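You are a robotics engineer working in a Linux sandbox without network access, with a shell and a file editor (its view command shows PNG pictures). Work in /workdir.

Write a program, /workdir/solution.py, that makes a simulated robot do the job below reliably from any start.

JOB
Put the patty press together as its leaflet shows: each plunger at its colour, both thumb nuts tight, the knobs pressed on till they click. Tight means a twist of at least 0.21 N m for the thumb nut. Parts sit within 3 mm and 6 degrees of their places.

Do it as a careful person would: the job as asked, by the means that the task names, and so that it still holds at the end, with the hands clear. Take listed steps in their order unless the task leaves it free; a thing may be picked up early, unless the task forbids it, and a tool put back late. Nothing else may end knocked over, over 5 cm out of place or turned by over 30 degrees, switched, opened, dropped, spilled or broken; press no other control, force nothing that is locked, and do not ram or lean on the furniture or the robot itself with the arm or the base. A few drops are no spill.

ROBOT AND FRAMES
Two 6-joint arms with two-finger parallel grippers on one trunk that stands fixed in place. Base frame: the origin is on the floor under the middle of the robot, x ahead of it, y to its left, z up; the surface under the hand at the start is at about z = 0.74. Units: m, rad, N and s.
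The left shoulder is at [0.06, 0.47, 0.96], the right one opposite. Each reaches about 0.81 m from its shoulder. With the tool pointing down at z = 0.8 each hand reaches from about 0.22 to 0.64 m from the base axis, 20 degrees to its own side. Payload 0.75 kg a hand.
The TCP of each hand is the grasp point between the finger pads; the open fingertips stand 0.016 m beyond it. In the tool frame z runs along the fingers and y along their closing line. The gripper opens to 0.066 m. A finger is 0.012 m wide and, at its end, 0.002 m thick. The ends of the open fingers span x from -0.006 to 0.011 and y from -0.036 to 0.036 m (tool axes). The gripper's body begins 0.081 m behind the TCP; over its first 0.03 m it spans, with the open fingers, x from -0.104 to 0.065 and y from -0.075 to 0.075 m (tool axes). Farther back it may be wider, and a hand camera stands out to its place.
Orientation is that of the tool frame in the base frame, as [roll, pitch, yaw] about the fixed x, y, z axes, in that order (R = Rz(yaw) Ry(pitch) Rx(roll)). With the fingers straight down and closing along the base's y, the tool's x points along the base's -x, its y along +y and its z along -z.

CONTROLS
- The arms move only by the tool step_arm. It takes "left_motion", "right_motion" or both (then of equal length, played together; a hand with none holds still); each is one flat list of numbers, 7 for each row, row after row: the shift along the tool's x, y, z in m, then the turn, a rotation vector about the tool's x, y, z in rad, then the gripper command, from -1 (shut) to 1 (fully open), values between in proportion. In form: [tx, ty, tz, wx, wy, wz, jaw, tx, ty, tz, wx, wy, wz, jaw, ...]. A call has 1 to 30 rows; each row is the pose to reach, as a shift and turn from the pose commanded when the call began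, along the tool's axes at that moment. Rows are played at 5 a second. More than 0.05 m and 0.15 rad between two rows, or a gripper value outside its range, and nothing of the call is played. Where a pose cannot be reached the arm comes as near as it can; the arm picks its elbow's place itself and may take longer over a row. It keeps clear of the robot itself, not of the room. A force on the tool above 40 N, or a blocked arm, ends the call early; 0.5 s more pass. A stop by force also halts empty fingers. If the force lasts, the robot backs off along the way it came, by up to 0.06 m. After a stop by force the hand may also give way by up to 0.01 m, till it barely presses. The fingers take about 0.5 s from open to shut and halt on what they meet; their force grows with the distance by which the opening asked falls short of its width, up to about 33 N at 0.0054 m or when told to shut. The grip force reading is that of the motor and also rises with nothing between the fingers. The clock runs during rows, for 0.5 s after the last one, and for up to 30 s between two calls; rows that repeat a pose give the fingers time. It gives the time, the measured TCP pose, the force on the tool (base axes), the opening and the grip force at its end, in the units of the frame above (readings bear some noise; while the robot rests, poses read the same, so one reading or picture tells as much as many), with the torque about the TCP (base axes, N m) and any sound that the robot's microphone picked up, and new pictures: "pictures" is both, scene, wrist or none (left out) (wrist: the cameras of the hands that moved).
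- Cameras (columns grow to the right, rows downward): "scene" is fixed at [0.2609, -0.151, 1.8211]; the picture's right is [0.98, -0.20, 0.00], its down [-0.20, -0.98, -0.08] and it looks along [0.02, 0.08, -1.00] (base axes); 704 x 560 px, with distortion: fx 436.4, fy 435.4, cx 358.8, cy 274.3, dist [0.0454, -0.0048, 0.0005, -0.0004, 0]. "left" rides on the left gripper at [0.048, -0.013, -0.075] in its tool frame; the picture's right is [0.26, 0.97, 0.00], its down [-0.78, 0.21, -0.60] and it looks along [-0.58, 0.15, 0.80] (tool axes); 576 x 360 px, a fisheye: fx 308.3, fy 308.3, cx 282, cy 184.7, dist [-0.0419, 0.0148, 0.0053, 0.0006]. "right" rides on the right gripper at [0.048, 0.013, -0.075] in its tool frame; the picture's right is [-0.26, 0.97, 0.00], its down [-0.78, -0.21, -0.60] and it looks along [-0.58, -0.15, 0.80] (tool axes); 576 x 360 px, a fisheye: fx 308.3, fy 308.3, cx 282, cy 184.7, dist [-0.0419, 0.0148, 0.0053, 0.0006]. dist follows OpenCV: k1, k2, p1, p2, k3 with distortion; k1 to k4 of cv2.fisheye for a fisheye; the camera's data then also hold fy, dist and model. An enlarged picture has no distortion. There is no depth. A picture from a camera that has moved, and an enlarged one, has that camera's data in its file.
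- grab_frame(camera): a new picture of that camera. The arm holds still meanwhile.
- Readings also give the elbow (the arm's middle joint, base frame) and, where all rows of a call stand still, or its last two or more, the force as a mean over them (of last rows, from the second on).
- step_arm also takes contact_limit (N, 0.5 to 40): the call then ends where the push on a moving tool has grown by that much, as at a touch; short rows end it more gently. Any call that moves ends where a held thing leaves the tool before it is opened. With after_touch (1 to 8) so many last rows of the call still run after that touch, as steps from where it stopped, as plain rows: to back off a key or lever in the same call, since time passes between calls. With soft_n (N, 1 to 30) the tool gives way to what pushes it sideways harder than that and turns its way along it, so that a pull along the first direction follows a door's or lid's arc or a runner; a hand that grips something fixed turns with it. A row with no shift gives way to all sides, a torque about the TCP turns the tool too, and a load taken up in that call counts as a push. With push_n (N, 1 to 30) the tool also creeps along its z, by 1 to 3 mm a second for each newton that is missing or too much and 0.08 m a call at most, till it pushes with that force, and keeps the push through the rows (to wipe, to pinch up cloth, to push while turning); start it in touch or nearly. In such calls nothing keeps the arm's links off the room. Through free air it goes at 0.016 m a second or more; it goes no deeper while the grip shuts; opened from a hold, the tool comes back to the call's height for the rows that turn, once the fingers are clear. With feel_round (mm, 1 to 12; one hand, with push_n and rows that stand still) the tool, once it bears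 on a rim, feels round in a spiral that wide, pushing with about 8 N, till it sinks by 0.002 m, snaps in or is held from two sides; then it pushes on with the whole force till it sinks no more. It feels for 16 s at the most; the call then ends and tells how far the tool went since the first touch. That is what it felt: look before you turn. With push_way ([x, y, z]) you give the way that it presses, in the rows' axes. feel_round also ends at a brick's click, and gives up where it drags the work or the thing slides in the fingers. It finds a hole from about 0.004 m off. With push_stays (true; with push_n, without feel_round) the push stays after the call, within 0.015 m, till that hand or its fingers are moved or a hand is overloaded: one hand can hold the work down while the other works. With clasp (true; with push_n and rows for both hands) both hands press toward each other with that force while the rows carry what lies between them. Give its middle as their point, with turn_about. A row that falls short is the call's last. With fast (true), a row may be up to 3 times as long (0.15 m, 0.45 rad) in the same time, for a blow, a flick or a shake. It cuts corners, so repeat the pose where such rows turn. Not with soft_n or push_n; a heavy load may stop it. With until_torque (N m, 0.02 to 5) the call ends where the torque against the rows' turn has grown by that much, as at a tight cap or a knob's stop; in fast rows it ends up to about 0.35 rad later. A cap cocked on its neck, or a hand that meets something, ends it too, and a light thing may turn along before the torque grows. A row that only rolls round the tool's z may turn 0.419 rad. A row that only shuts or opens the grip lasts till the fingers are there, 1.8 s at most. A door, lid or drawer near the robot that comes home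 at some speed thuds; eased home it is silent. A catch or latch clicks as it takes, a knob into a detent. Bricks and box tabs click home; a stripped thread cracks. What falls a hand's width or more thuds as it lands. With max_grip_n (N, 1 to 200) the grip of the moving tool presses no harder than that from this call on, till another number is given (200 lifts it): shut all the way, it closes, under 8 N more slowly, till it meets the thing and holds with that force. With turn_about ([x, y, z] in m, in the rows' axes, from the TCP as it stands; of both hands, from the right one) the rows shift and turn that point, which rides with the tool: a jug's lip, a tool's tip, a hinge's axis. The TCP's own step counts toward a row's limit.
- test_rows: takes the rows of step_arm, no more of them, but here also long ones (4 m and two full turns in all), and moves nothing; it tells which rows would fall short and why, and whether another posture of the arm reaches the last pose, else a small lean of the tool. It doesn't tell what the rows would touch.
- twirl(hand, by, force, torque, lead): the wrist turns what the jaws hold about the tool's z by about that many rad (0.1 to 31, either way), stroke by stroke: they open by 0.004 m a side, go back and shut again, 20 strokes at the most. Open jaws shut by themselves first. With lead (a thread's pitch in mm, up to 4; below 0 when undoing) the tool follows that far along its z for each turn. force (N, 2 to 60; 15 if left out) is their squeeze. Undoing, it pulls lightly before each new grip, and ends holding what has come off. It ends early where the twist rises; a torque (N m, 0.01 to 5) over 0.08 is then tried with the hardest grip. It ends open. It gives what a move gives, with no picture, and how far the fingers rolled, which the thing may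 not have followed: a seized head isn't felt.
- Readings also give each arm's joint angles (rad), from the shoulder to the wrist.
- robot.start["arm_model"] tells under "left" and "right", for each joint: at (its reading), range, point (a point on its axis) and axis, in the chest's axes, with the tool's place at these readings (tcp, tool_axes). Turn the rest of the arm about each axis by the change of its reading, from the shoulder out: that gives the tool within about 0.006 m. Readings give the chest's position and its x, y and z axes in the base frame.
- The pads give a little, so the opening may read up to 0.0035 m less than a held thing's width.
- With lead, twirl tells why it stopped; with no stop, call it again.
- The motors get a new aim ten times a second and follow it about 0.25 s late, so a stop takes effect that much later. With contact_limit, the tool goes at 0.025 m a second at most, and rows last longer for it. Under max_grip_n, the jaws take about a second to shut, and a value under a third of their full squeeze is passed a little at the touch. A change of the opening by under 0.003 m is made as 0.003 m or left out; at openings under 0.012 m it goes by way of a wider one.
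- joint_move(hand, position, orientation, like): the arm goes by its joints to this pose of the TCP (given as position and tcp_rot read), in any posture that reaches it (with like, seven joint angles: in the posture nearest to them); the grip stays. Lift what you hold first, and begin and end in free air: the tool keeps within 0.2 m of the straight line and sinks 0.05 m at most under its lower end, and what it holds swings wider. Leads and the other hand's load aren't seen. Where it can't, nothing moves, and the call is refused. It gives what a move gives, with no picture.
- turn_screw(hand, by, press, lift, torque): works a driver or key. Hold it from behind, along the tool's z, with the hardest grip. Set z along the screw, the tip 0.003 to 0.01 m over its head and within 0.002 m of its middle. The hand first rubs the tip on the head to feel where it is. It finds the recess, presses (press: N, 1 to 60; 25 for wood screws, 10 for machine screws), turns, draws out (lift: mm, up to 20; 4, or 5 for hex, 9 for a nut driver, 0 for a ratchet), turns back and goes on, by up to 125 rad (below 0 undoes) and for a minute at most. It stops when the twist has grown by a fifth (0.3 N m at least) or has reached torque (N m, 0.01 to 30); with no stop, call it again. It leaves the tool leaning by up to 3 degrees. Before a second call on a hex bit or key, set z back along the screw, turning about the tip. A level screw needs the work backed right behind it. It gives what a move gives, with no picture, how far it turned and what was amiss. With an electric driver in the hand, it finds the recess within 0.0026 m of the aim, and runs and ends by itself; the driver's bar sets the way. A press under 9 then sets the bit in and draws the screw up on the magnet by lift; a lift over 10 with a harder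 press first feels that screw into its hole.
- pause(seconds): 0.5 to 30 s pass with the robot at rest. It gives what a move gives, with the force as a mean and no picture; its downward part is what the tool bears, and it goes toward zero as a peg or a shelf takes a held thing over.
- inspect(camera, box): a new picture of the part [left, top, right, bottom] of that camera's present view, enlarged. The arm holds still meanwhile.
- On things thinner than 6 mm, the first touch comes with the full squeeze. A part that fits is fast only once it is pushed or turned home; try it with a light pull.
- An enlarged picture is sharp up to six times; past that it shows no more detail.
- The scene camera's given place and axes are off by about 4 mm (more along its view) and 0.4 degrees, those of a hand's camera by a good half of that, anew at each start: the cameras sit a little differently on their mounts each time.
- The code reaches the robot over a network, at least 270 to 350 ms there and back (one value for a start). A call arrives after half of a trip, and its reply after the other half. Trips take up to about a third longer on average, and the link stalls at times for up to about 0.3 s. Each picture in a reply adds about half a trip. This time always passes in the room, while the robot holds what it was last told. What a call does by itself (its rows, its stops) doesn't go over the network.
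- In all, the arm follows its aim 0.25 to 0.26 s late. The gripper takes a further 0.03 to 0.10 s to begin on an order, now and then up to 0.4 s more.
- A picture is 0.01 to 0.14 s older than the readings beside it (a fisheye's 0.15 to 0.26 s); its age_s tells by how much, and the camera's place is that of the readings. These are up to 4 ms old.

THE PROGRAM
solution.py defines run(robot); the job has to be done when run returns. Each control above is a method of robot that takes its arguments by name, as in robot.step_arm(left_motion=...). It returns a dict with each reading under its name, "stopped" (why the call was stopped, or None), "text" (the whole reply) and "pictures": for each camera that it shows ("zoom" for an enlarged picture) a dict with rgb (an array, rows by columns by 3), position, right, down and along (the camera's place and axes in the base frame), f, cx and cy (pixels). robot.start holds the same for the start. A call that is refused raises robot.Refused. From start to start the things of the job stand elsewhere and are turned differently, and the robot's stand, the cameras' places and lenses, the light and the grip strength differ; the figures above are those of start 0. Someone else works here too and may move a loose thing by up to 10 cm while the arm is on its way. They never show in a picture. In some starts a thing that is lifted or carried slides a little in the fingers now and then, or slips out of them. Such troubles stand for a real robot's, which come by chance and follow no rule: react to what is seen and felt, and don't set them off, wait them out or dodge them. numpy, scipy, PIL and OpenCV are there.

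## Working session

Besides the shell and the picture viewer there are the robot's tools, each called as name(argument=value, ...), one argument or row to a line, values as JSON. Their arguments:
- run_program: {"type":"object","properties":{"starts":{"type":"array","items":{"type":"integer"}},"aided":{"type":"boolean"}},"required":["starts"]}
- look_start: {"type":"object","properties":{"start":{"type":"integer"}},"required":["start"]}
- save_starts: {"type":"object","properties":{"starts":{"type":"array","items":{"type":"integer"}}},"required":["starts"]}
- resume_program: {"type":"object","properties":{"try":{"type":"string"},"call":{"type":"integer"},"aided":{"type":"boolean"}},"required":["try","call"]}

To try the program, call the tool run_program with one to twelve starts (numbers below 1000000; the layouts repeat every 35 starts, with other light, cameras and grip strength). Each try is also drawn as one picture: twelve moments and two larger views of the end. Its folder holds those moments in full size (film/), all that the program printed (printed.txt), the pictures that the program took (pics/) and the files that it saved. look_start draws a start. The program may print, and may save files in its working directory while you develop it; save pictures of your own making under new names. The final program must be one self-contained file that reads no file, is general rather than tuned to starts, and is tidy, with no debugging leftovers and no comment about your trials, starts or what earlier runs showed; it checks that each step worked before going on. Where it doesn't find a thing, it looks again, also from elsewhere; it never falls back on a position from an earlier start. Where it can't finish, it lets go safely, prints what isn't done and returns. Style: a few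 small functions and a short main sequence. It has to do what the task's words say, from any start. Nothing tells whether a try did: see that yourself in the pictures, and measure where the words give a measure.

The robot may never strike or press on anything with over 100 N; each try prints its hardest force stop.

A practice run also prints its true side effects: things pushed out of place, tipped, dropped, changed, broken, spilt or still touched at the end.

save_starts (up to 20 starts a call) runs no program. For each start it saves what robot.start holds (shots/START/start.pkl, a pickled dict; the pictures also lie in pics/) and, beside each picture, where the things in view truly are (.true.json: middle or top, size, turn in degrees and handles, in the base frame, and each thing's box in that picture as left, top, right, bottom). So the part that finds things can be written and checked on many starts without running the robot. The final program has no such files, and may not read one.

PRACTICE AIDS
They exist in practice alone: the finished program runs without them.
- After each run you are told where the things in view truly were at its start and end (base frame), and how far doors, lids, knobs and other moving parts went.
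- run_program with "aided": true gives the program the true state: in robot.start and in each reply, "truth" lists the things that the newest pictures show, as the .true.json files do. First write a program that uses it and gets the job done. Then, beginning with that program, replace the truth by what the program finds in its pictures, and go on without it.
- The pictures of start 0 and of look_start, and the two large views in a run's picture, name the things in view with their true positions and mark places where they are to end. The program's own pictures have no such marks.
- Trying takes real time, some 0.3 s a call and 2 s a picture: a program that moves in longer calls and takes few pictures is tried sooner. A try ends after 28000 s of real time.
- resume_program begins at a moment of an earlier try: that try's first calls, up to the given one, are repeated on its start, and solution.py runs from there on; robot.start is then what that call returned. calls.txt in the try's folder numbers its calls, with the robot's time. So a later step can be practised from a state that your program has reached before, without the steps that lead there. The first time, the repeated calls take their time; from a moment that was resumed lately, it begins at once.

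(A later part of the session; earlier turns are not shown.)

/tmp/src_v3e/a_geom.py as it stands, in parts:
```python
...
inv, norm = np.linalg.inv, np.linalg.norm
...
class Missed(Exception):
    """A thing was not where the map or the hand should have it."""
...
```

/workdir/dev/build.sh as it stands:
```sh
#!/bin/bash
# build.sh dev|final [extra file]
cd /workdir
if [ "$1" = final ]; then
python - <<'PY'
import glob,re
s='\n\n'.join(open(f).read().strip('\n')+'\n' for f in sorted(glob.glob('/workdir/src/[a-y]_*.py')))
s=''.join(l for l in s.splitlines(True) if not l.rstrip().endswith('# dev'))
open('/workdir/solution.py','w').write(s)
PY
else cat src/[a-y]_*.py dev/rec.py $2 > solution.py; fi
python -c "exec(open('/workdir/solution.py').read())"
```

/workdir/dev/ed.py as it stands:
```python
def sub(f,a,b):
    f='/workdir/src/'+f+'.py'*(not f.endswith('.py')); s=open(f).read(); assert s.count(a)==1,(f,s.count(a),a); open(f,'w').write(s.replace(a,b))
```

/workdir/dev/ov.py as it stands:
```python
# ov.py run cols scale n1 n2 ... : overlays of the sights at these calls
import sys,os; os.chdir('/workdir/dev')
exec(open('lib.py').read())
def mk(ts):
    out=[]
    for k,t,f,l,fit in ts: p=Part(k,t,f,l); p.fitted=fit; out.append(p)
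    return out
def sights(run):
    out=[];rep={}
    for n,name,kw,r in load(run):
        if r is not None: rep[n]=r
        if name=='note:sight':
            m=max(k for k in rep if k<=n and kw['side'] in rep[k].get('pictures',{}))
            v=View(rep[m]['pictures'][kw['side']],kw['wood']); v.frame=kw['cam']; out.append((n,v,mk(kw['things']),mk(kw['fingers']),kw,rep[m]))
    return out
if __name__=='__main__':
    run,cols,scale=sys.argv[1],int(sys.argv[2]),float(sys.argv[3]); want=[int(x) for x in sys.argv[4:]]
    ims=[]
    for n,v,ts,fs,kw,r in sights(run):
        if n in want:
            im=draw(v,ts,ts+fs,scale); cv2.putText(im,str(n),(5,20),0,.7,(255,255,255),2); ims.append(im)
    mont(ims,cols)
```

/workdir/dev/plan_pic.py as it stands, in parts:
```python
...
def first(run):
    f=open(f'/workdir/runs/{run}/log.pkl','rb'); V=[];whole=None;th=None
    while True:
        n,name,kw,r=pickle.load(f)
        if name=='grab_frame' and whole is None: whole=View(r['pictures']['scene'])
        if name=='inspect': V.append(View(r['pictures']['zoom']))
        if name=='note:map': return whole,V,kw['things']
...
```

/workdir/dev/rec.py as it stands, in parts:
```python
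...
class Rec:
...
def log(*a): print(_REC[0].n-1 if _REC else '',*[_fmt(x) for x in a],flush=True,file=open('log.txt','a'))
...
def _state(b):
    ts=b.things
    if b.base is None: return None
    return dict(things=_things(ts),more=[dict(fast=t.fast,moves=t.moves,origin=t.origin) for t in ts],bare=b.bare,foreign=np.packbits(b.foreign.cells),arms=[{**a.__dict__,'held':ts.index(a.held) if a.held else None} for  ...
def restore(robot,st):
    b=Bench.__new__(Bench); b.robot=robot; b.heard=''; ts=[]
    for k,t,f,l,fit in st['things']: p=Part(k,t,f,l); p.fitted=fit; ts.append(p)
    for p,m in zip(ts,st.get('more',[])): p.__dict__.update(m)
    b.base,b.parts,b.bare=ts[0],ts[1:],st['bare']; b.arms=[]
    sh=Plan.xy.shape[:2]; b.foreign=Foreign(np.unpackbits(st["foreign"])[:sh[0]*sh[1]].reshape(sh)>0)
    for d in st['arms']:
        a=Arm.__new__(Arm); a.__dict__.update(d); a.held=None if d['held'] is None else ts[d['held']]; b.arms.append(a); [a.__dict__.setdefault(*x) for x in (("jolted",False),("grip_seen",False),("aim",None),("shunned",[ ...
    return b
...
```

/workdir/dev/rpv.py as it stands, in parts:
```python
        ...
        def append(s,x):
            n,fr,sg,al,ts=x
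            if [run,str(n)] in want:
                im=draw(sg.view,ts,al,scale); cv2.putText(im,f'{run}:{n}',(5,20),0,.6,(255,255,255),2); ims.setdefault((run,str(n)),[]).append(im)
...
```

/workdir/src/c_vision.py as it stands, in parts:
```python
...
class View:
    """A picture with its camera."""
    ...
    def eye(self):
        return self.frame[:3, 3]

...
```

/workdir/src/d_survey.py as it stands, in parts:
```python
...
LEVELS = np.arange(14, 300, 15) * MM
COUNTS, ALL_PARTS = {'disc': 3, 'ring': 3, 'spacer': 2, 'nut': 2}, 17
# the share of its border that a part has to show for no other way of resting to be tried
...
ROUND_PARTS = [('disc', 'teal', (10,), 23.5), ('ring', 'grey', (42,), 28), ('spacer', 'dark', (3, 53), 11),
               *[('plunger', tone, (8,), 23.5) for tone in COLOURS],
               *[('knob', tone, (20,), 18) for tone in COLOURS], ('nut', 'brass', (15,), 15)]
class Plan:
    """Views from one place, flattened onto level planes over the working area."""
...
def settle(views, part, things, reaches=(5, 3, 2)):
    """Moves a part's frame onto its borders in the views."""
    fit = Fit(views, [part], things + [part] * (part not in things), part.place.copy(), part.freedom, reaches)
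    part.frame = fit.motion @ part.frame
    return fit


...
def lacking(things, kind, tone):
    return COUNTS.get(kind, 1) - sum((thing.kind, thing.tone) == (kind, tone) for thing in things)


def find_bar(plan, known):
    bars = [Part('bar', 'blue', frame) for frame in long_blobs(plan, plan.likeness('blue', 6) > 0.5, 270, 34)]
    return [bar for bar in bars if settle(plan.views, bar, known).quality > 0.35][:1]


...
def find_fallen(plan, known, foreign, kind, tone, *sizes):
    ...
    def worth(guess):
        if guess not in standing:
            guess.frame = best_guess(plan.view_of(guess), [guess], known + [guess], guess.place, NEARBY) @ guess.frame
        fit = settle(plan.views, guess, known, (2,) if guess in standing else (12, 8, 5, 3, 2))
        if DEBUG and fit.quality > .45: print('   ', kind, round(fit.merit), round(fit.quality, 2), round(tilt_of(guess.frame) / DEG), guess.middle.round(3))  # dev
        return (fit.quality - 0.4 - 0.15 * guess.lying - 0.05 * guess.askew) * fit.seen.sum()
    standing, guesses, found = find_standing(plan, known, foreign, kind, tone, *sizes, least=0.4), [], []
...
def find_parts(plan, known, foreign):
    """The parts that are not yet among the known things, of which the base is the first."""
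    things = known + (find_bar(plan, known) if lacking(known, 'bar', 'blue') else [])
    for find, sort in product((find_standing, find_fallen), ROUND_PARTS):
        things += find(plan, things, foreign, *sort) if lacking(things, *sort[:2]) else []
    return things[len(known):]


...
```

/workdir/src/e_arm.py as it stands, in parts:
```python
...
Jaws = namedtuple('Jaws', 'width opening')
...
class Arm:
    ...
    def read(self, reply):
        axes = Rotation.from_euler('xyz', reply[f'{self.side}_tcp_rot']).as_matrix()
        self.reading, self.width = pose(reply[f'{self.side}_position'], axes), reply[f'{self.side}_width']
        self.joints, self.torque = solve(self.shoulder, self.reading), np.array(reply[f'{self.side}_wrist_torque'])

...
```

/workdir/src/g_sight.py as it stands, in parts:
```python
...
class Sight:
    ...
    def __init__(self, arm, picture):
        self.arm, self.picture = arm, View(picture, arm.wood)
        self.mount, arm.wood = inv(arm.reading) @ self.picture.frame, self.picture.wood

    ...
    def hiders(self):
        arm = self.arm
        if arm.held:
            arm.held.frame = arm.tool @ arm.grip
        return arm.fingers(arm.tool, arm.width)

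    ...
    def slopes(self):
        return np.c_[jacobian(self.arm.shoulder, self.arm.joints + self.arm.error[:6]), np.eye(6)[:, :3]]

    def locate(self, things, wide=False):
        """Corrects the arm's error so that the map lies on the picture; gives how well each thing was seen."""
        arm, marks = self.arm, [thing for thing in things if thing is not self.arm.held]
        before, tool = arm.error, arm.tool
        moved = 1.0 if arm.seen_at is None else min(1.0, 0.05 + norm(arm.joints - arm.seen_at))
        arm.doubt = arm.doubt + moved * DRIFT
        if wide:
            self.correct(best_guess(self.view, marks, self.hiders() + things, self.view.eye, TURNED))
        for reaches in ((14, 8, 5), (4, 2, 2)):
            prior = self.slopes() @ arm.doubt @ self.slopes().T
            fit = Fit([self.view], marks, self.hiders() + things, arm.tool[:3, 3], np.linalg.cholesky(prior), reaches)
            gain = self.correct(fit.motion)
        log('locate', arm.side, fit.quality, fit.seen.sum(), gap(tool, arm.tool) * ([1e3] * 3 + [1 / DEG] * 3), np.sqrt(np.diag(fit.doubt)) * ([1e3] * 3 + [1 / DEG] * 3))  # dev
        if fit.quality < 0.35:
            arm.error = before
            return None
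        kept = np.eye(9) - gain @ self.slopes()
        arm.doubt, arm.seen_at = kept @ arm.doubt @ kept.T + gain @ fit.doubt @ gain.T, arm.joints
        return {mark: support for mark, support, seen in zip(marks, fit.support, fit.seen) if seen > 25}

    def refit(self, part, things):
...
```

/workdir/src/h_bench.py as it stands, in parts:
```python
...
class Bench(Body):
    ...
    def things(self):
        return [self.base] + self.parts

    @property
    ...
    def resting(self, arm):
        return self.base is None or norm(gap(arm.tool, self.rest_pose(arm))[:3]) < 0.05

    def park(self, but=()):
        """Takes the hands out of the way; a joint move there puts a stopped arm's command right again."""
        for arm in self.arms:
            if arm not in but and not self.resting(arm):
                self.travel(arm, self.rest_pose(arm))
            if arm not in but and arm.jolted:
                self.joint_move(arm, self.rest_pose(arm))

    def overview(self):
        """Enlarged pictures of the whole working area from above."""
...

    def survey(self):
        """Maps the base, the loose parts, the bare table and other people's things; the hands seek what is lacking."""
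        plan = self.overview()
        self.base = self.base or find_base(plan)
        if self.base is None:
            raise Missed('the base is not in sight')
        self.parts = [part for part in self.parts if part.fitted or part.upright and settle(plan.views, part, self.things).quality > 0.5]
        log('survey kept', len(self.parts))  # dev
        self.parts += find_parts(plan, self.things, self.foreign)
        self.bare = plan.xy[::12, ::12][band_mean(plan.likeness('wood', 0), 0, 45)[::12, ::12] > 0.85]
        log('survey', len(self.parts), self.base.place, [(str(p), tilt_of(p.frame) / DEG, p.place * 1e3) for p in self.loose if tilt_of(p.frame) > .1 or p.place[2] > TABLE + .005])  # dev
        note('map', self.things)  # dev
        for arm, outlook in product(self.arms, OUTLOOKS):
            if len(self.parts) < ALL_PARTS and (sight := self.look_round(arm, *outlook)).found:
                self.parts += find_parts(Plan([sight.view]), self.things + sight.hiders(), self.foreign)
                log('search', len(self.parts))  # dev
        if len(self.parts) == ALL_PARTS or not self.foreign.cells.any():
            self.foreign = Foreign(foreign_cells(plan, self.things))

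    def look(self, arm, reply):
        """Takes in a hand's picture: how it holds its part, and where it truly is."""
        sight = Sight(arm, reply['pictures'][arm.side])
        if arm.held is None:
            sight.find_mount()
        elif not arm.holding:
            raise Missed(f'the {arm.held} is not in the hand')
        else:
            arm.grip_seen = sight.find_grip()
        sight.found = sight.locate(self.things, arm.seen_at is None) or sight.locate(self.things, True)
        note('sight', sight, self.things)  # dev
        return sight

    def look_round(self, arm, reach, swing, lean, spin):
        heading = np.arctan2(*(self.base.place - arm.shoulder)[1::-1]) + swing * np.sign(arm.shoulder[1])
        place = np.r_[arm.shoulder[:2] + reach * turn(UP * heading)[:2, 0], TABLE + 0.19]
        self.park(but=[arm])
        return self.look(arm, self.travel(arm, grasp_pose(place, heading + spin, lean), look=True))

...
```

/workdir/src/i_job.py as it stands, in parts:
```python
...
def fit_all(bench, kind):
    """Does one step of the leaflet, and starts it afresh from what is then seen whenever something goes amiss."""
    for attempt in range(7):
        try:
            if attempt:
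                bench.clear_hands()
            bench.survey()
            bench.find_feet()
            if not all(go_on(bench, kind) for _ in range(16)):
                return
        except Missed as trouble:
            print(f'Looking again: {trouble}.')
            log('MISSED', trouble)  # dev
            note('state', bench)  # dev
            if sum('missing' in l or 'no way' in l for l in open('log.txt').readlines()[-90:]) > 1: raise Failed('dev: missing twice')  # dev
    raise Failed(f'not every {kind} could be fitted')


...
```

View /workdir/pics/a.png

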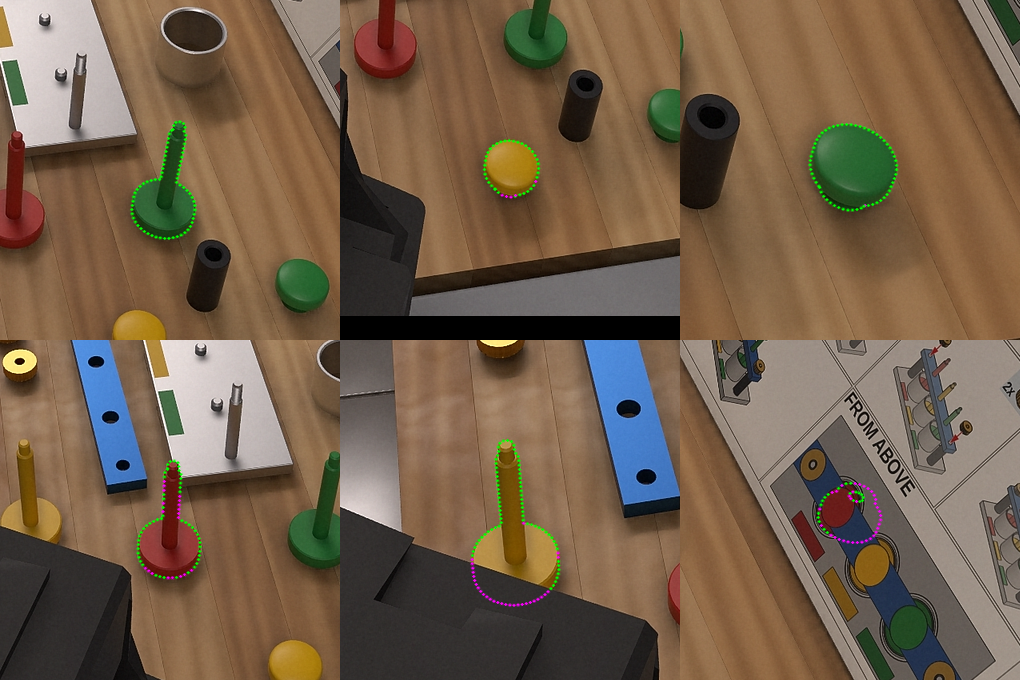

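```bash
cd /workdir/dev; export OMP_NUM_THREADS=1; python - <<'E'
from ed import sub
sub('d_survey',"0.4 - 0.15 * guess.lying - 0.05 * guess.askew","0.4 - 0.15 * (guess not in standing) - 0.05 * guess.askew")
sub('d_survey','''    """The parts that are not yet among the known things, of which the base is the first."""
    things = known + (find_bar(plan, known) if lacking(known, 'bar', 'blue') else [])
    for find, sort in product((find_standing, find_fallen), ROUND_PARTS):
''','''    """The parts that are not yet among the known things. The base comes first in these; without it, no fallen part is sought."""
    things = known + (find_bar(plan, known) if lacking(known, 'bar', 'blue') else [])
    for find, sort in product([find_standing] + [find_fallen] * (not lacking(known, 'base', 'grey')), ROUND_PARTS):
''')
sub('h_bench','''        return [self.base] + self.parts
''','''        return list(filter(None, [self.base, *self.parts]))

    @property
    def complete(self):
        return len(self.things) == ALL_THINGS
''')
sub('d_survey',"COUNTS, ALL_PARTS = {'disc': 3, 'ring': 3, 'spacer': 2, 'nut': 2}, 17","COUNTS, ALL_THINGS = {'disc': 3, 'ring': 3, 'spacer': 2, 'nut': 2}, 18")
sub('h_bench',"return self.base is None or norm(","return not self.things or norm(")
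sub('h_bench','''    def survey(self):
        """Maps the base, the loose parts, the bare table and other people's things; the hands seek what is lacking."""
        plan = self.overview()
        self.base = self.base or find_base(plan)
        if self.base is None:
            raise Missed('the base is not in sight')
''','''    def take_in(self, plan, hiders=()):
        self.base = self.base or find_base(plan)
        self.parts += find_parts(plan, [*self.things, *hiders], self.foreign)

    def survey(self):
        """Maps the base, the loose parts, the bare table and other people's things; the hands seek what is lacking."""
        plan = self.overview()
''')
sub('h_bench','''        self.parts += find_parts(plan, self.things, self.foreign)
        self.bare''','''        self.take_in(plan)
        self.bare''')
sub('h_bench',"log('survey', len(self.parts), self.base.place,","log('survey', len(self.parts), self.base and self.base.place,")
sub('h_bench','''            if len(self.parts) < ALL_PARTS and (sight := self.look_round(arm, *outlook)).found:
                self.parts += find_parts(Plan([sight.view]), self.things + sight.hiders(), self.foreign)
                log('search', len(self.parts))  # dev
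        if len(self.parts) == ALL_PARTS or not self.foreign.cells.any():
''','''            if self.things and not self.complete and (sight := self.look_round(arm, *outlook)).located:
                self.take_in(Plan([sight.view]), sight.hiders())
                log('search', len(self.parts), self.base and self.base.place)  # dev
        if self.base is None:
            raise Missed('the base is not in sight')
        if self.complete or not self.foreign.cells.any():
''')
sub('h_bench','''        sight.found = sight.locate(self.things, arm.seen_at is None) or sight.locate(self.things, True)
''','''        if not sight.locate(self.things, wide=arm.seen_at is None):
            sight.locate(self.things, wide=True)
''')
sub('g_sight','''        self.arm, self.picture = arm, View(picture, arm.wood)
''','''        self.arm, self.picture, self.located = arm, View(picture, arm.wood), False
''')
sub('g_sight','''gives how well each thing was seen."""''','''tells if it does."""''')
sub('g_sight','''        if fit.quality < 0.35:
            arm.error = before
            return None
        kept = np.eye(9) - gain @ self.slopes()
        arm.doubt, arm.seen_at = kept @ arm.doubt @ kept.T + gain @ fit.doubt @ gain.T, arm.joints
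        return {mark: support for mark, support, seen in zip(marks, fit.support, fit.seen) if seen > 25}
''','''        self.located = fit.quality >= 0.35
        if self.located:
            kept = np.eye(9) - gain @ self.slopes()
            arm.doubt, arm.seen_at = kept @ arm.doubt @ kept.T + gain @ fit.doubt @ gain.T, arm.joints
        else:
            arm.error = before
        return self.located
''')
sub('h_bench','''        heading = np.arctan2(*(self.base.place - arm.shoulder)[1::-1]) + swing''','''        middle = self.base.place if self.base else np.mean([part.place for part in self.parts], 0)
        heading = np.arctan2(*(middle - arm.shoulder)[1::-1]) + swing''')
sub('i_job',"        except Missed as trouble:\n            print(f'Looking again","        except (Missed, ValueError) as trouble:\n            print(f'Looking again")
sub('i_job',"            log('MISSED', trouble)  # dev\n","            log('MISSED', trouble, '' if isinstance(trouble, Missed) else __import__('traceback').format_exc())  # dev\n")
E
grep -n "\.found\|ALL_PARTS" ../src/*.py *.py | cut -c1-120; sed -i 's/(("jolted",False),/(("jaws",None),("jolted",False),/' rec.py
SURV=/tmp/surv_new.pkl python t_surv2.py 027_start44:11 | tail -1; SURV=/tmp/surv_new.pkl python t_surv2.py 027_start41:162 | tail -1
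cat > e14.py <<'E'

# ---- dev: the base is kept from the scene camera; only the discs are fitted
_find_base = find_base
def find_base(plan):
    if len(plan.views) > 1:
        b = _find_base(plan); log('SCENEBASE', b.place * 1e3, b.labels); return None
    b = _find_base(plan)
    if b: log('HANDBASE', b.place * 1e3, b.labels, settle(plan.views, b, []).quality)
    return b
def run(robot):
    b = Bench(Rec(robot)); fit_all(b, 'disc'); b.park()
E
./build.sh dev dev/e14.py
```

```text
replay.py:49:            rec=dict(n=n,side=a.side,found=s.found and {str(k):v for k,v in s.found.items()},kind=a.held.ki
027_start44 11 16 52s plunger 0>0 e2 q0.61; plunger 0>0 e2 q0.67; bar 0>0 e2 q0.74; BAD knob 0>0 e134 q0.90
027_start41 162 17 13s ring 21>20 e2 q0.65; bar 0>0 e3 q0.72
```

run_program(
  starts=[49,50],
  aided=true,
)

```text
start 49: the program crashed; ended at 103 s after 36 calls; force stops 0; side effects: press disc2 is still touched; picture: runs/031_start49/film.png
truly, at the start (base frame, m): ejector disc middle [0.445, 0.377, 0.747], turned 23.0 degrees; mould ring middle [0.386, 0.24, 0.761], turned 58.0 degrees; red plunger middle [0.468, -0.153, 0.792], turned -83.0 degrees; ejector disc middle [0.475, 0.23, 0.747], turned -103.0 degrees; mould ring middle [0.652, 0.228, 0.761], turned -88.0 degrees; yellow plunger middle [0.374, -0.198, 0.792], turned -106.0 degrees; ejector disc middle [0.648, 0.097, 0.747], turned 123.0 degrees; mould ring middle [0.553, 0.295, 0.761], turned 80.0 degrees; green plunger middle [0.655, -0.048, 0.792], turned 33.0 degrees; bridge bar middle [0.41, 0.048, 0.746], turned -94.0 degrees; spacer tube middle [0.342, 0.007, 0.767], turned -146.0 degrees; spacer tube middle [0.35, -0.04, 0.767], turned 164.0 degrees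; red plunger knob middle [0.323, -0.271, 0.753], turned 7.0 degrees; yellow plunger knob middle [0.522, -0.286, 0.753], turned -91.0 degrees; green plunger knob middle [0.689, -0.243, 0.753], turned -65.0 degrees; thumb nut middle [0.333, 0.061, 0.747], turned -80.0 degrees
truly, at the end (base frame, m): ejector disc middle [0.445, 0.377, 0.747], turned 23.0 degrees; mould ring middle [0.386, 0.24, 0.761], turned 58.0 degrees; red plunger middle [0.468, -0.153, 0.792], turned -83.0 degrees; ejector disc middle [0.475, 0.23, 0.747], turned -103.0 degrees; mould ring middle [0.652, 0.228, 0.761], turned -88.0 degrees; yellow plunger middle [0.374, -0.198, 0.792], turned -106.0 degrees; ejector disc middle [0.52, -0.043, 0.775], turned 108.0 degrees; mould ring middle [0.553, 0.295, 0.761], turned 80.0 degrees; green plunger middle [0.655, -0.048, 0.792], turned 33.0 degrees; bridge bar middle [0.41, 0.048, 0.746], turned -94.0 degrees; spacer tube middle [0.342, 0.007, 0.767], turned -146.0 degrees; spacer tube middle [0.35, -0.04, 0.767], turned 164.0 degrees; red plunger knob middle [0.323, -0.271, 0.753], turned 7.0 degrees; yellow plunger knob middle [0.522, -0.286, 0.753], turned -91.0 degrees; green plunger knob middle [0.689, -0.243, 0.753], turned -65.0 degrees; thumb nut middle [0.333, 0.061, 0.747], turned -80.0 degrees
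Traceback (most recent call last):
  File "solution.py", line 1775, in run
    b = Bench(Rec(robot)); fit_all(b, 'disc'); b.park()
                           ~~~~~~~^^^^^^^^^^^
  File "solution.py", line 1687, in fit_all
    if not all(go_on(bench, kind) for _ in range(16)):
           ~~~^^^^^^^^^^^^^^^^^^^^^^^^^^^^^^^^^^^^^^^
  File "solution.py", line 1687, in <genexpr>
    if not all(go_on(bench, kind) for _ in range(16)):
               ~~~~~^^^^^^^^^^^^^
  File "solution.py", line 1673, in go_on
    carry_out(bench, leg)
    ~~~~~~~~~^^^^^^^^^^^^
  File "solution.py", line 1585, in carry_out
    reached = bench.insert(arms, goal, entry - home, guided - home, guide) if leg.seated else bench.set_down(arms, goal)
              ~~~~~~~~~~~~^^^^^^^^^^^^^^^^^^^^^^^^^^^^^^^^^^^^^^^^^^^^^^^^
  File "solution.py", line 1378, in insert
    note('aligned', self)  # dev
    ~~~~^^^^^^^^^^^^^^^^^
  File "solution.py", line 1745, in note
    elif name in('state','aligned'): _REC[0].note(name,state=_state(a[0]))
                                     ~~~~~~~~~~~~^^^^^^^^^^^^^^^^^^^^^^^^^
  File "solution.py", line 1723, in note
    _pk.dump((s.n-1,'note:'+name,kw,None),s._f); s._f.flush()
    ~~~~~~~~^^^^^^^^^^^^^^^^^^^^^^^^^^^^^^^^^^^
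_pickle.PicklingError: Can't pickle <class '<run_path>.Jaws'>: import of module '<run_path>' failed

start 50: the program crashed; ended at 78 s after 23 calls; force stops 0; side effects: none; picture: runs/031_start50/film.png
truly, at the start (base frame, m): ejector disc middle [0.456, 0.329, 0.747], turned -23.0 degrees; mould ring middle [0.338, 0.343, 0.761], turned 175.0 degrees; red plunger middle [0.602, -0.04, 0.792], turned -1.0 degrees; ejector disc middle [0.319, 0.18, 0.747], turned -104.0 degrees; mould ring middle [0.59, 0.131, 0.761], turned 71.0 degrees; yellow plunger middle [0.284, -0.166, 0.792], turned 39.0 degrees; ejector disc middle [0.682, 0.277, 0.747], turned 85.0 degrees; mould ring middle [0.542, 0.299, 0.761], turned 7.0 degrees; green plunger middle [0.568, -0.107, 0.792], turned -79.0 degrees; bridge bar middle [0.386, 0.078, 0.746], turned -92.0 degrees; spacer tube middle [0.376, 0.259, 0.767], turned -26.0 degrees; spacer tube middle [0.284, -0.064, 0.767], turned -113.0 degrees; red plunger knob middle [0.465, -0.162, 0.753], turned -137.0 degrees; yellow plunger knob middle [0.495, -0.243, 0.753], turned 55.0 degrees; green plunger knob middle [0.646, -0.163, 0.753], turned 123.0 degrees; thumb nut middle [0.319, 0.055, 0.747], turned -31.0 degrees
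truly, at the end (base frame, m): ejector disc middle [0.456, 0.329, 0.747], turned -23.0 degrees; mould ring middle [0.338, 0.343, 0.761], turned 175.0 degrees; red plunger middle [0.602, -0.04, 0.792], turned -1.0 degrees; ejector disc middle [0.319, 0.18, 0.747], turned -104.0 degrees; mould ring middle [0.59, 0.131, 0.761], turned 71.0 degrees; yellow plunger middle [0.284, -0.166, 0.792], turned 39.0 degrees; ejector disc middle [0.748, 0.322, 0.747], turned 88.0 degrees; mould ring middle [0.542, 0.299, 0.761], turned 7.0 degrees; green plunger middle [0.568, -0.107, 0.792], turned -79.0 degrees; bridge bar middle [0.386, 0.078, 0.746], turned -92.0 degrees; spacer tube middle [0.376, 0.259, 0.767], turned -26.0 degrees; spacer tube middle [0.284, -0.064, 0.767], turned -113.0 degrees; red plunger knob middle [0.465, -0.162, 0.753], turned -137.0 degrees; yellow plunger knob middle [0.495, -0.243, 0.753], turned 55.0 degrees; green plunger knob middle [0.646, -0.163, 0.753], turned 123.0 degrees; thumb nut middle [0.319, 0.055, 0.747], turned -31.0 degrees
Looking again: the disc is not where it was.
Traceback (most recent call last):
  File "solution.py", line 1687, in fit_all
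    if not all(go_on(bench, kind) for _ in range(16)):
           ~~~^^^^^^^^^^^^^^^^^^^^^^^^^^^^^^^^^^^^^^^
  File "solution.py", line 1687, in <genexpr>
    if not all(go_on(bench, kind) for _ in range(16)):
               ~~~~~^^^^^^^^^^^^^
  File "solution.py", line 1673, in go_on
    carry_out(bench, leg)
    ~~~~~~~~~^^^^^^^^^^^^
  File "solution.py", line 1581, in carry_out
    bench.approach(part, leg.team)
    ~~~~~~~~~~~~~~^^^^^^^^^^^^^^^^
  File "solution.py", line 1298, in approach
    find(arm, self.travel(arm, tools(4 * MM + HOVER)[index], look=True))
    ~~~~^^^^^^^^^^^^^^^^^^^^^^^^^^^^^^^^^^^^^^^^^^^^^^^^^^^^^^^^^^^^^^^^
  File "solution.py", line 1293, in find
    raise Missed(f'the {part} is not where it was')
<run_path>.Missed: the disc is not where it was

During handling of the above exception, another exception occurred:

Traceback (most recent call last):
  File "solution.py", line 1775, in run
    b = Bench(Rec(robot)); fit_all(b, 'disc'); b.park()
                           ~~~~~~~^^^^^^^^^^^
  File "solution.py", line 1692, in fit_all
    note('state', bench)  # dev
    ~~~~^^^^^^^^^^^^^^^^
  File "solution.py", line 1745, in note
    elif name in('state','aligned'): _REC[0].note(name,state=_state(a[0]))
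                                     ~~~~~~~~~~~~^^^^^^^^^^^^^^^^^^^^^^^^^
  File "solution.py", line 1723, in note
    _pk.dump((s.n-1,'note:'+name,kw,None),s._f); s._f.flush()
    ~~~~~~~~^^^^^^^^^^^^^^^^^^^^^^^^^^^^^^^^^^^
_pickle.PicklingError: Can't pickle <class '<run_path>.Jaws'>: import of module '<run_path>' failed
```

```bash
cd /workdir/dev; python - <<'E'
s=open('rec.py').read()
s=s.replace("'held':ts.index(a.held) if a.held else None} for a in b.arms])","'held':ts.index(a.held) if a.held else None,'jaws':a.jaws and tuple(a.jaws)} for a in b.arms])")
s=s.replace("b.arms.append(a); [","b.arms.append(a); a.jaws=d.get('jaws') and Jaws(*d['jaws']); [")
open('rec.py','w').write(s)
E
grep -h "BASE\|survey\|search\|locate" ../runs/031_start49/log.txt | head -16 | cut -c1-170;  grep -h "BASE\|survey\|search" ../runs/031_start50/log.txt | cut -c1-170; ./build.sh dev dev/e14.py
```

```text
11 survey kept 0
11 SCENEBASE [522.06 20.84 740.00] [red yellow green]
11 survey 16 None []
12 locate left 0.88 533 [7.13 -1.19 -4.56 3.72 -1.64 -1.49] [0.47 0.48 0.76 0.10 0.17 0.07]
12 HANDBASE [522.38 20.84 740.00] [red yellow green] 0.87
12 search 16 [0.52 0.02 0.74]
13 locate left 0.92 497 [-2.38 0.16 0.05 0.02 -0.01 -0.08] [0.47 0.60 0.48 0.11 0.14 0.08]
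13 search 16 [0.52 0.02 0.74]
14 locate left 0.94 724 [1.06 -2.09 1.76 -0.20 0.02 -0.06] [0.52 0.47 0.43 0.11 0.14 0.06]
14 search 17 [0.52 0.02 0.74]
17 locate right 0.87 524 [3.17 -4.97 -0.56 0.44 0.63 3.39] [0.60 0.44 0.84 0.12 0.17 0.08]
18 locate right 0.89 579 [-0.06 -1.13 0.34 -0.01 0.18 0.00] [0.49 0.37 0.54 0.10 0.13 0.07]
19 locate right 0.90 509 [0.39 1.05 -0.18 0.03 -0.40 0.08] [0.53 0.58 0.58 0.12 0.17 0.08]
23 locate left 0.72 185 [0.74 -1.26 1.83 -0.33 0.02 -0.28] [0.30 0.22 0.22 0.13 0.27 0.13]
24 locate left 0.74 148 [0.69 0.30 0.21 -0.04 -0.00 0.07] [0.19 0.19 0.18 0.15 0.27 0.14]
30 locate left 0.80 189 [0.21 0.85 -1.40 0.40 0.19 0.41] [0.23 0.46 0.23 0.11 0.12 0.10]
11 survey kept 0
11 SCENEBASE [472.55 83.63 740.00] [red yellow green]
11 survey 16 None []
12 HANDBASE [472.87 83.57 740.00] [red yellow green] 0.89
12 search 16 [0.47 0.08 0.74]
13 search 16 [0.47 0.08 0.74]
14 search 16 [0.47 0.08 0.74]
15 search 17 [0.47 0.08 0.74]
```

run_program(
  starts=[49,50],
  aided=true,
)

```text
start 49: the program ran to its end; ended at 230 s after 80 calls; force stops 0; side effects: none; picture: runs/032_start49/film.png
truly, at the start (base frame, m): ejector disc middle [0.445, 0.377, 0.747], turned 23.0 degrees; mould ring middle [0.386, 0.24, 0.761], turned 58.0 degrees; red plunger middle [0.468, -0.153, 0.792], turned -83.0 degrees; ejector disc middle [0.475, 0.23, 0.747], turned -103.0 degrees; mould ring middle [0.652, 0.228, 0.761], turned -88.0 degrees; yellow plunger middle [0.374, -0.198, 0.792], turned -106.0 degrees; ejector disc middle [0.648, 0.097, 0.747], turned 123.0 degrees; mould ring middle [0.553, 0.295, 0.761], turned 80.0 degrees; green plunger middle [0.655, -0.048, 0.792], turned 33.0 degrees; bridge bar middle [0.41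, 0.048, 0.746], turned -94.0 degrees; spacer tube middle [0.342, 0.007, 0.767], turned -146.0 degrees; spacer tube middle [0.35, -0.04, 0.767], turned 164.0 degrees; red plunger knob middle [0.323, -0.271, 0.753], turned 7.0 degrees; yellow plunger knob middle [0.522, -0.286, 0.753], turned -91.0 degrees; green plunger knob middle [0.689, -0.243, 0.753], turned -65.0 degrees; thumb nut middle [0.333, 0.061, 0.747], turned -80.0 degrees
truly, at the end (base frame, m): ejector disc middle [0.52, 0.025, 0.761], turned -79.0 degrees; mould ring middle [0.386, 0.24, 0.761], turned 58.0 degrees; red plunger middle [0.468, -0.153, 0.792], turned -83.0 degrees; ejector disc middle [0.52, 0.091, 0.761], turned -63.0 degrees; mould ring middle [0.652, 0.228, 0.761], turned -88.0 degrees; yellow plunger middle [0.374, -0.198, 0.792], turned -106.0 degrees; ejector disc middle [0.52, -0.041, 0.761], turned 108.0 degrees; mould ring middle [0.553, 0.295, 0.761], turned 80.0 degrees; green plunger middle [0.655, -0.048, 0.792], turned 33.0 degrees; bridge bar middle [0.41, 0.048, 0.746], turned -94.0 degrees; spacer tube middle [0.342, 0.007, 0.767], turned -146.0 degrees; spacer tube middle [0.35, -0.04, 0.767], turned 164.0 degrees; red plunger knob middle [0.323, -0.271, 0.753], turned 7.0 degrees; yellow plunger knob middle [0.522, -0.286, 0.753], turned -91.0 degrees; green plunger knob middle [0.689, -0.243, 0.753], turned -65.0 degrees; thumb nut middle [0.333, 0.061, 0.747], turned -80.0 degrees

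start 50: the program ran to its end; ended at 223 s after 74 calls; force stops 0; side effects: none; picture: runs/032_start50/film.png
truly, at the start (base frame, m): ejector disc middle [0.456, 0.329, 0.747], turned -23.0 degrees; mould ring middle [0.338, 0.343, 0.761], turned 175.0 degrees; red plunger middle [0.602, -0.04, 0.792], turned -1.0 degrees; ejector disc middle [0.319, 0.18, 0.747], turned -104.0 degrees; mould ring middle [0.59, 0.131, 0.761], turned 71.0 degrees; yellow plunger middle [0.284, -0.166, 0.792], turned 39.0 degrees; ejector disc middle [0.682, 0.277, 0.747], turned 85.0 degrees; mould ring middle [0.542, 0.299, 0.761], turned 7.0 degrees; green plunger middle [0.568, -0.107, 0.792], turned -79.0 degrees; bridge bar middle [0.386, 0.078, 0.746], turned -92.0 degrees; spacer tube middle [0.376, 0.259, 0.767], turned -26.0 degrees; spacer tube middle [0.284, -0.064, 0.767], turned -113.0 degrees; red plunger knob middle [0.465, -0.162, 0.753], turned -137.0 degrees; yellow plunger knob middle [0.495, -0.243, 0.753], turned 55.0 degrees; green plunger knob middle [0.646, -0.163, 0.753], turned 123.0 degrees; thumb nut middle [0.319, 0.055, 0.747], turned -31.0 degrees
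truly, at the end (base frame, m): ejector disc middle [0.47, 0.075, 0.761], turned -47.0 degrees; mould ring middle [0.338, 0.343, 0.761], turned 175.0 degrees; red plunger middle [0.602, -0.04, 0.792], turned -1.0 degrees; ejector disc middle [0.471, 0.141, 0.761], turned -95.0 degrees; mould ring middle [0.59, 0.131, 0.761], turned 71.0 degrees; yellow plunger middle [0.284, -0.166, 0.792], turned 39.0 degrees; ejector disc middle [0.471, 0.009, 0.761], turned 54.0 degrees; mould ring middle [0.542, 0.299, 0.761], turned 7.0 degrees; green plunger middle [0.568, -0.107, 0.792], turned -79.0 degrees; bridge bar middle [0.386, 0.078, 0.746], turned -92.0 degrees; spacer tube middle [0.376, 0.259, 0.767], turned -26.0 degrees; spacer tube middle [0.284, -0.064, 0.767], turned -113.0 degrees; red plunger knob middle [0.465, -0.162, 0.753], turned -137.0 degrees; yellow plunger knob middle [0.495, -0.243, 0.753], turned 55.0 degrees; green plunger knob middle [0.646, -0.163, 0.753], turned 123.0 degrees; thumb nut middle [0.319, 0.055, 0.747], turned -31.0 degrees
```

```bash
cd /workdir; ls; wc -l src/*; cat dev/build.sh
```

```text
dev
pics
runs
shots
solution.py
src
start0
   76 src/a_geom.py
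  158 src/b_shapes.py
  228 src/c_vision.py
  211 src/d_survey.py
  233 src/e_arm.py
  154 src/f_plan.py
   99 src/g_sight.py
  256 src/h_bench.py
  295 src/i_job.py
 1710 total
#!/bin/bash
# build.sh dev|final [extra file]
cd /workdir
if [ "$1" = final ]; then
python - <<'PY'
import glob,re
s='\n\n'.join(open(f).read().strip('\n')+'\n' for f in sorted(glob.glob('/workdir/src/[a-y]_*.py')))
s=''.join(l for l in s.splitlines(True) if not l.rstrip().endswith('# dev'))
open('/workdir/solution.py','w').write(s)
PY
else cat src/[a-y]_*.py dev/rec.py $2 > solution.py; fi
python -c "exec(open('/workdir/solution.py').read())"
```

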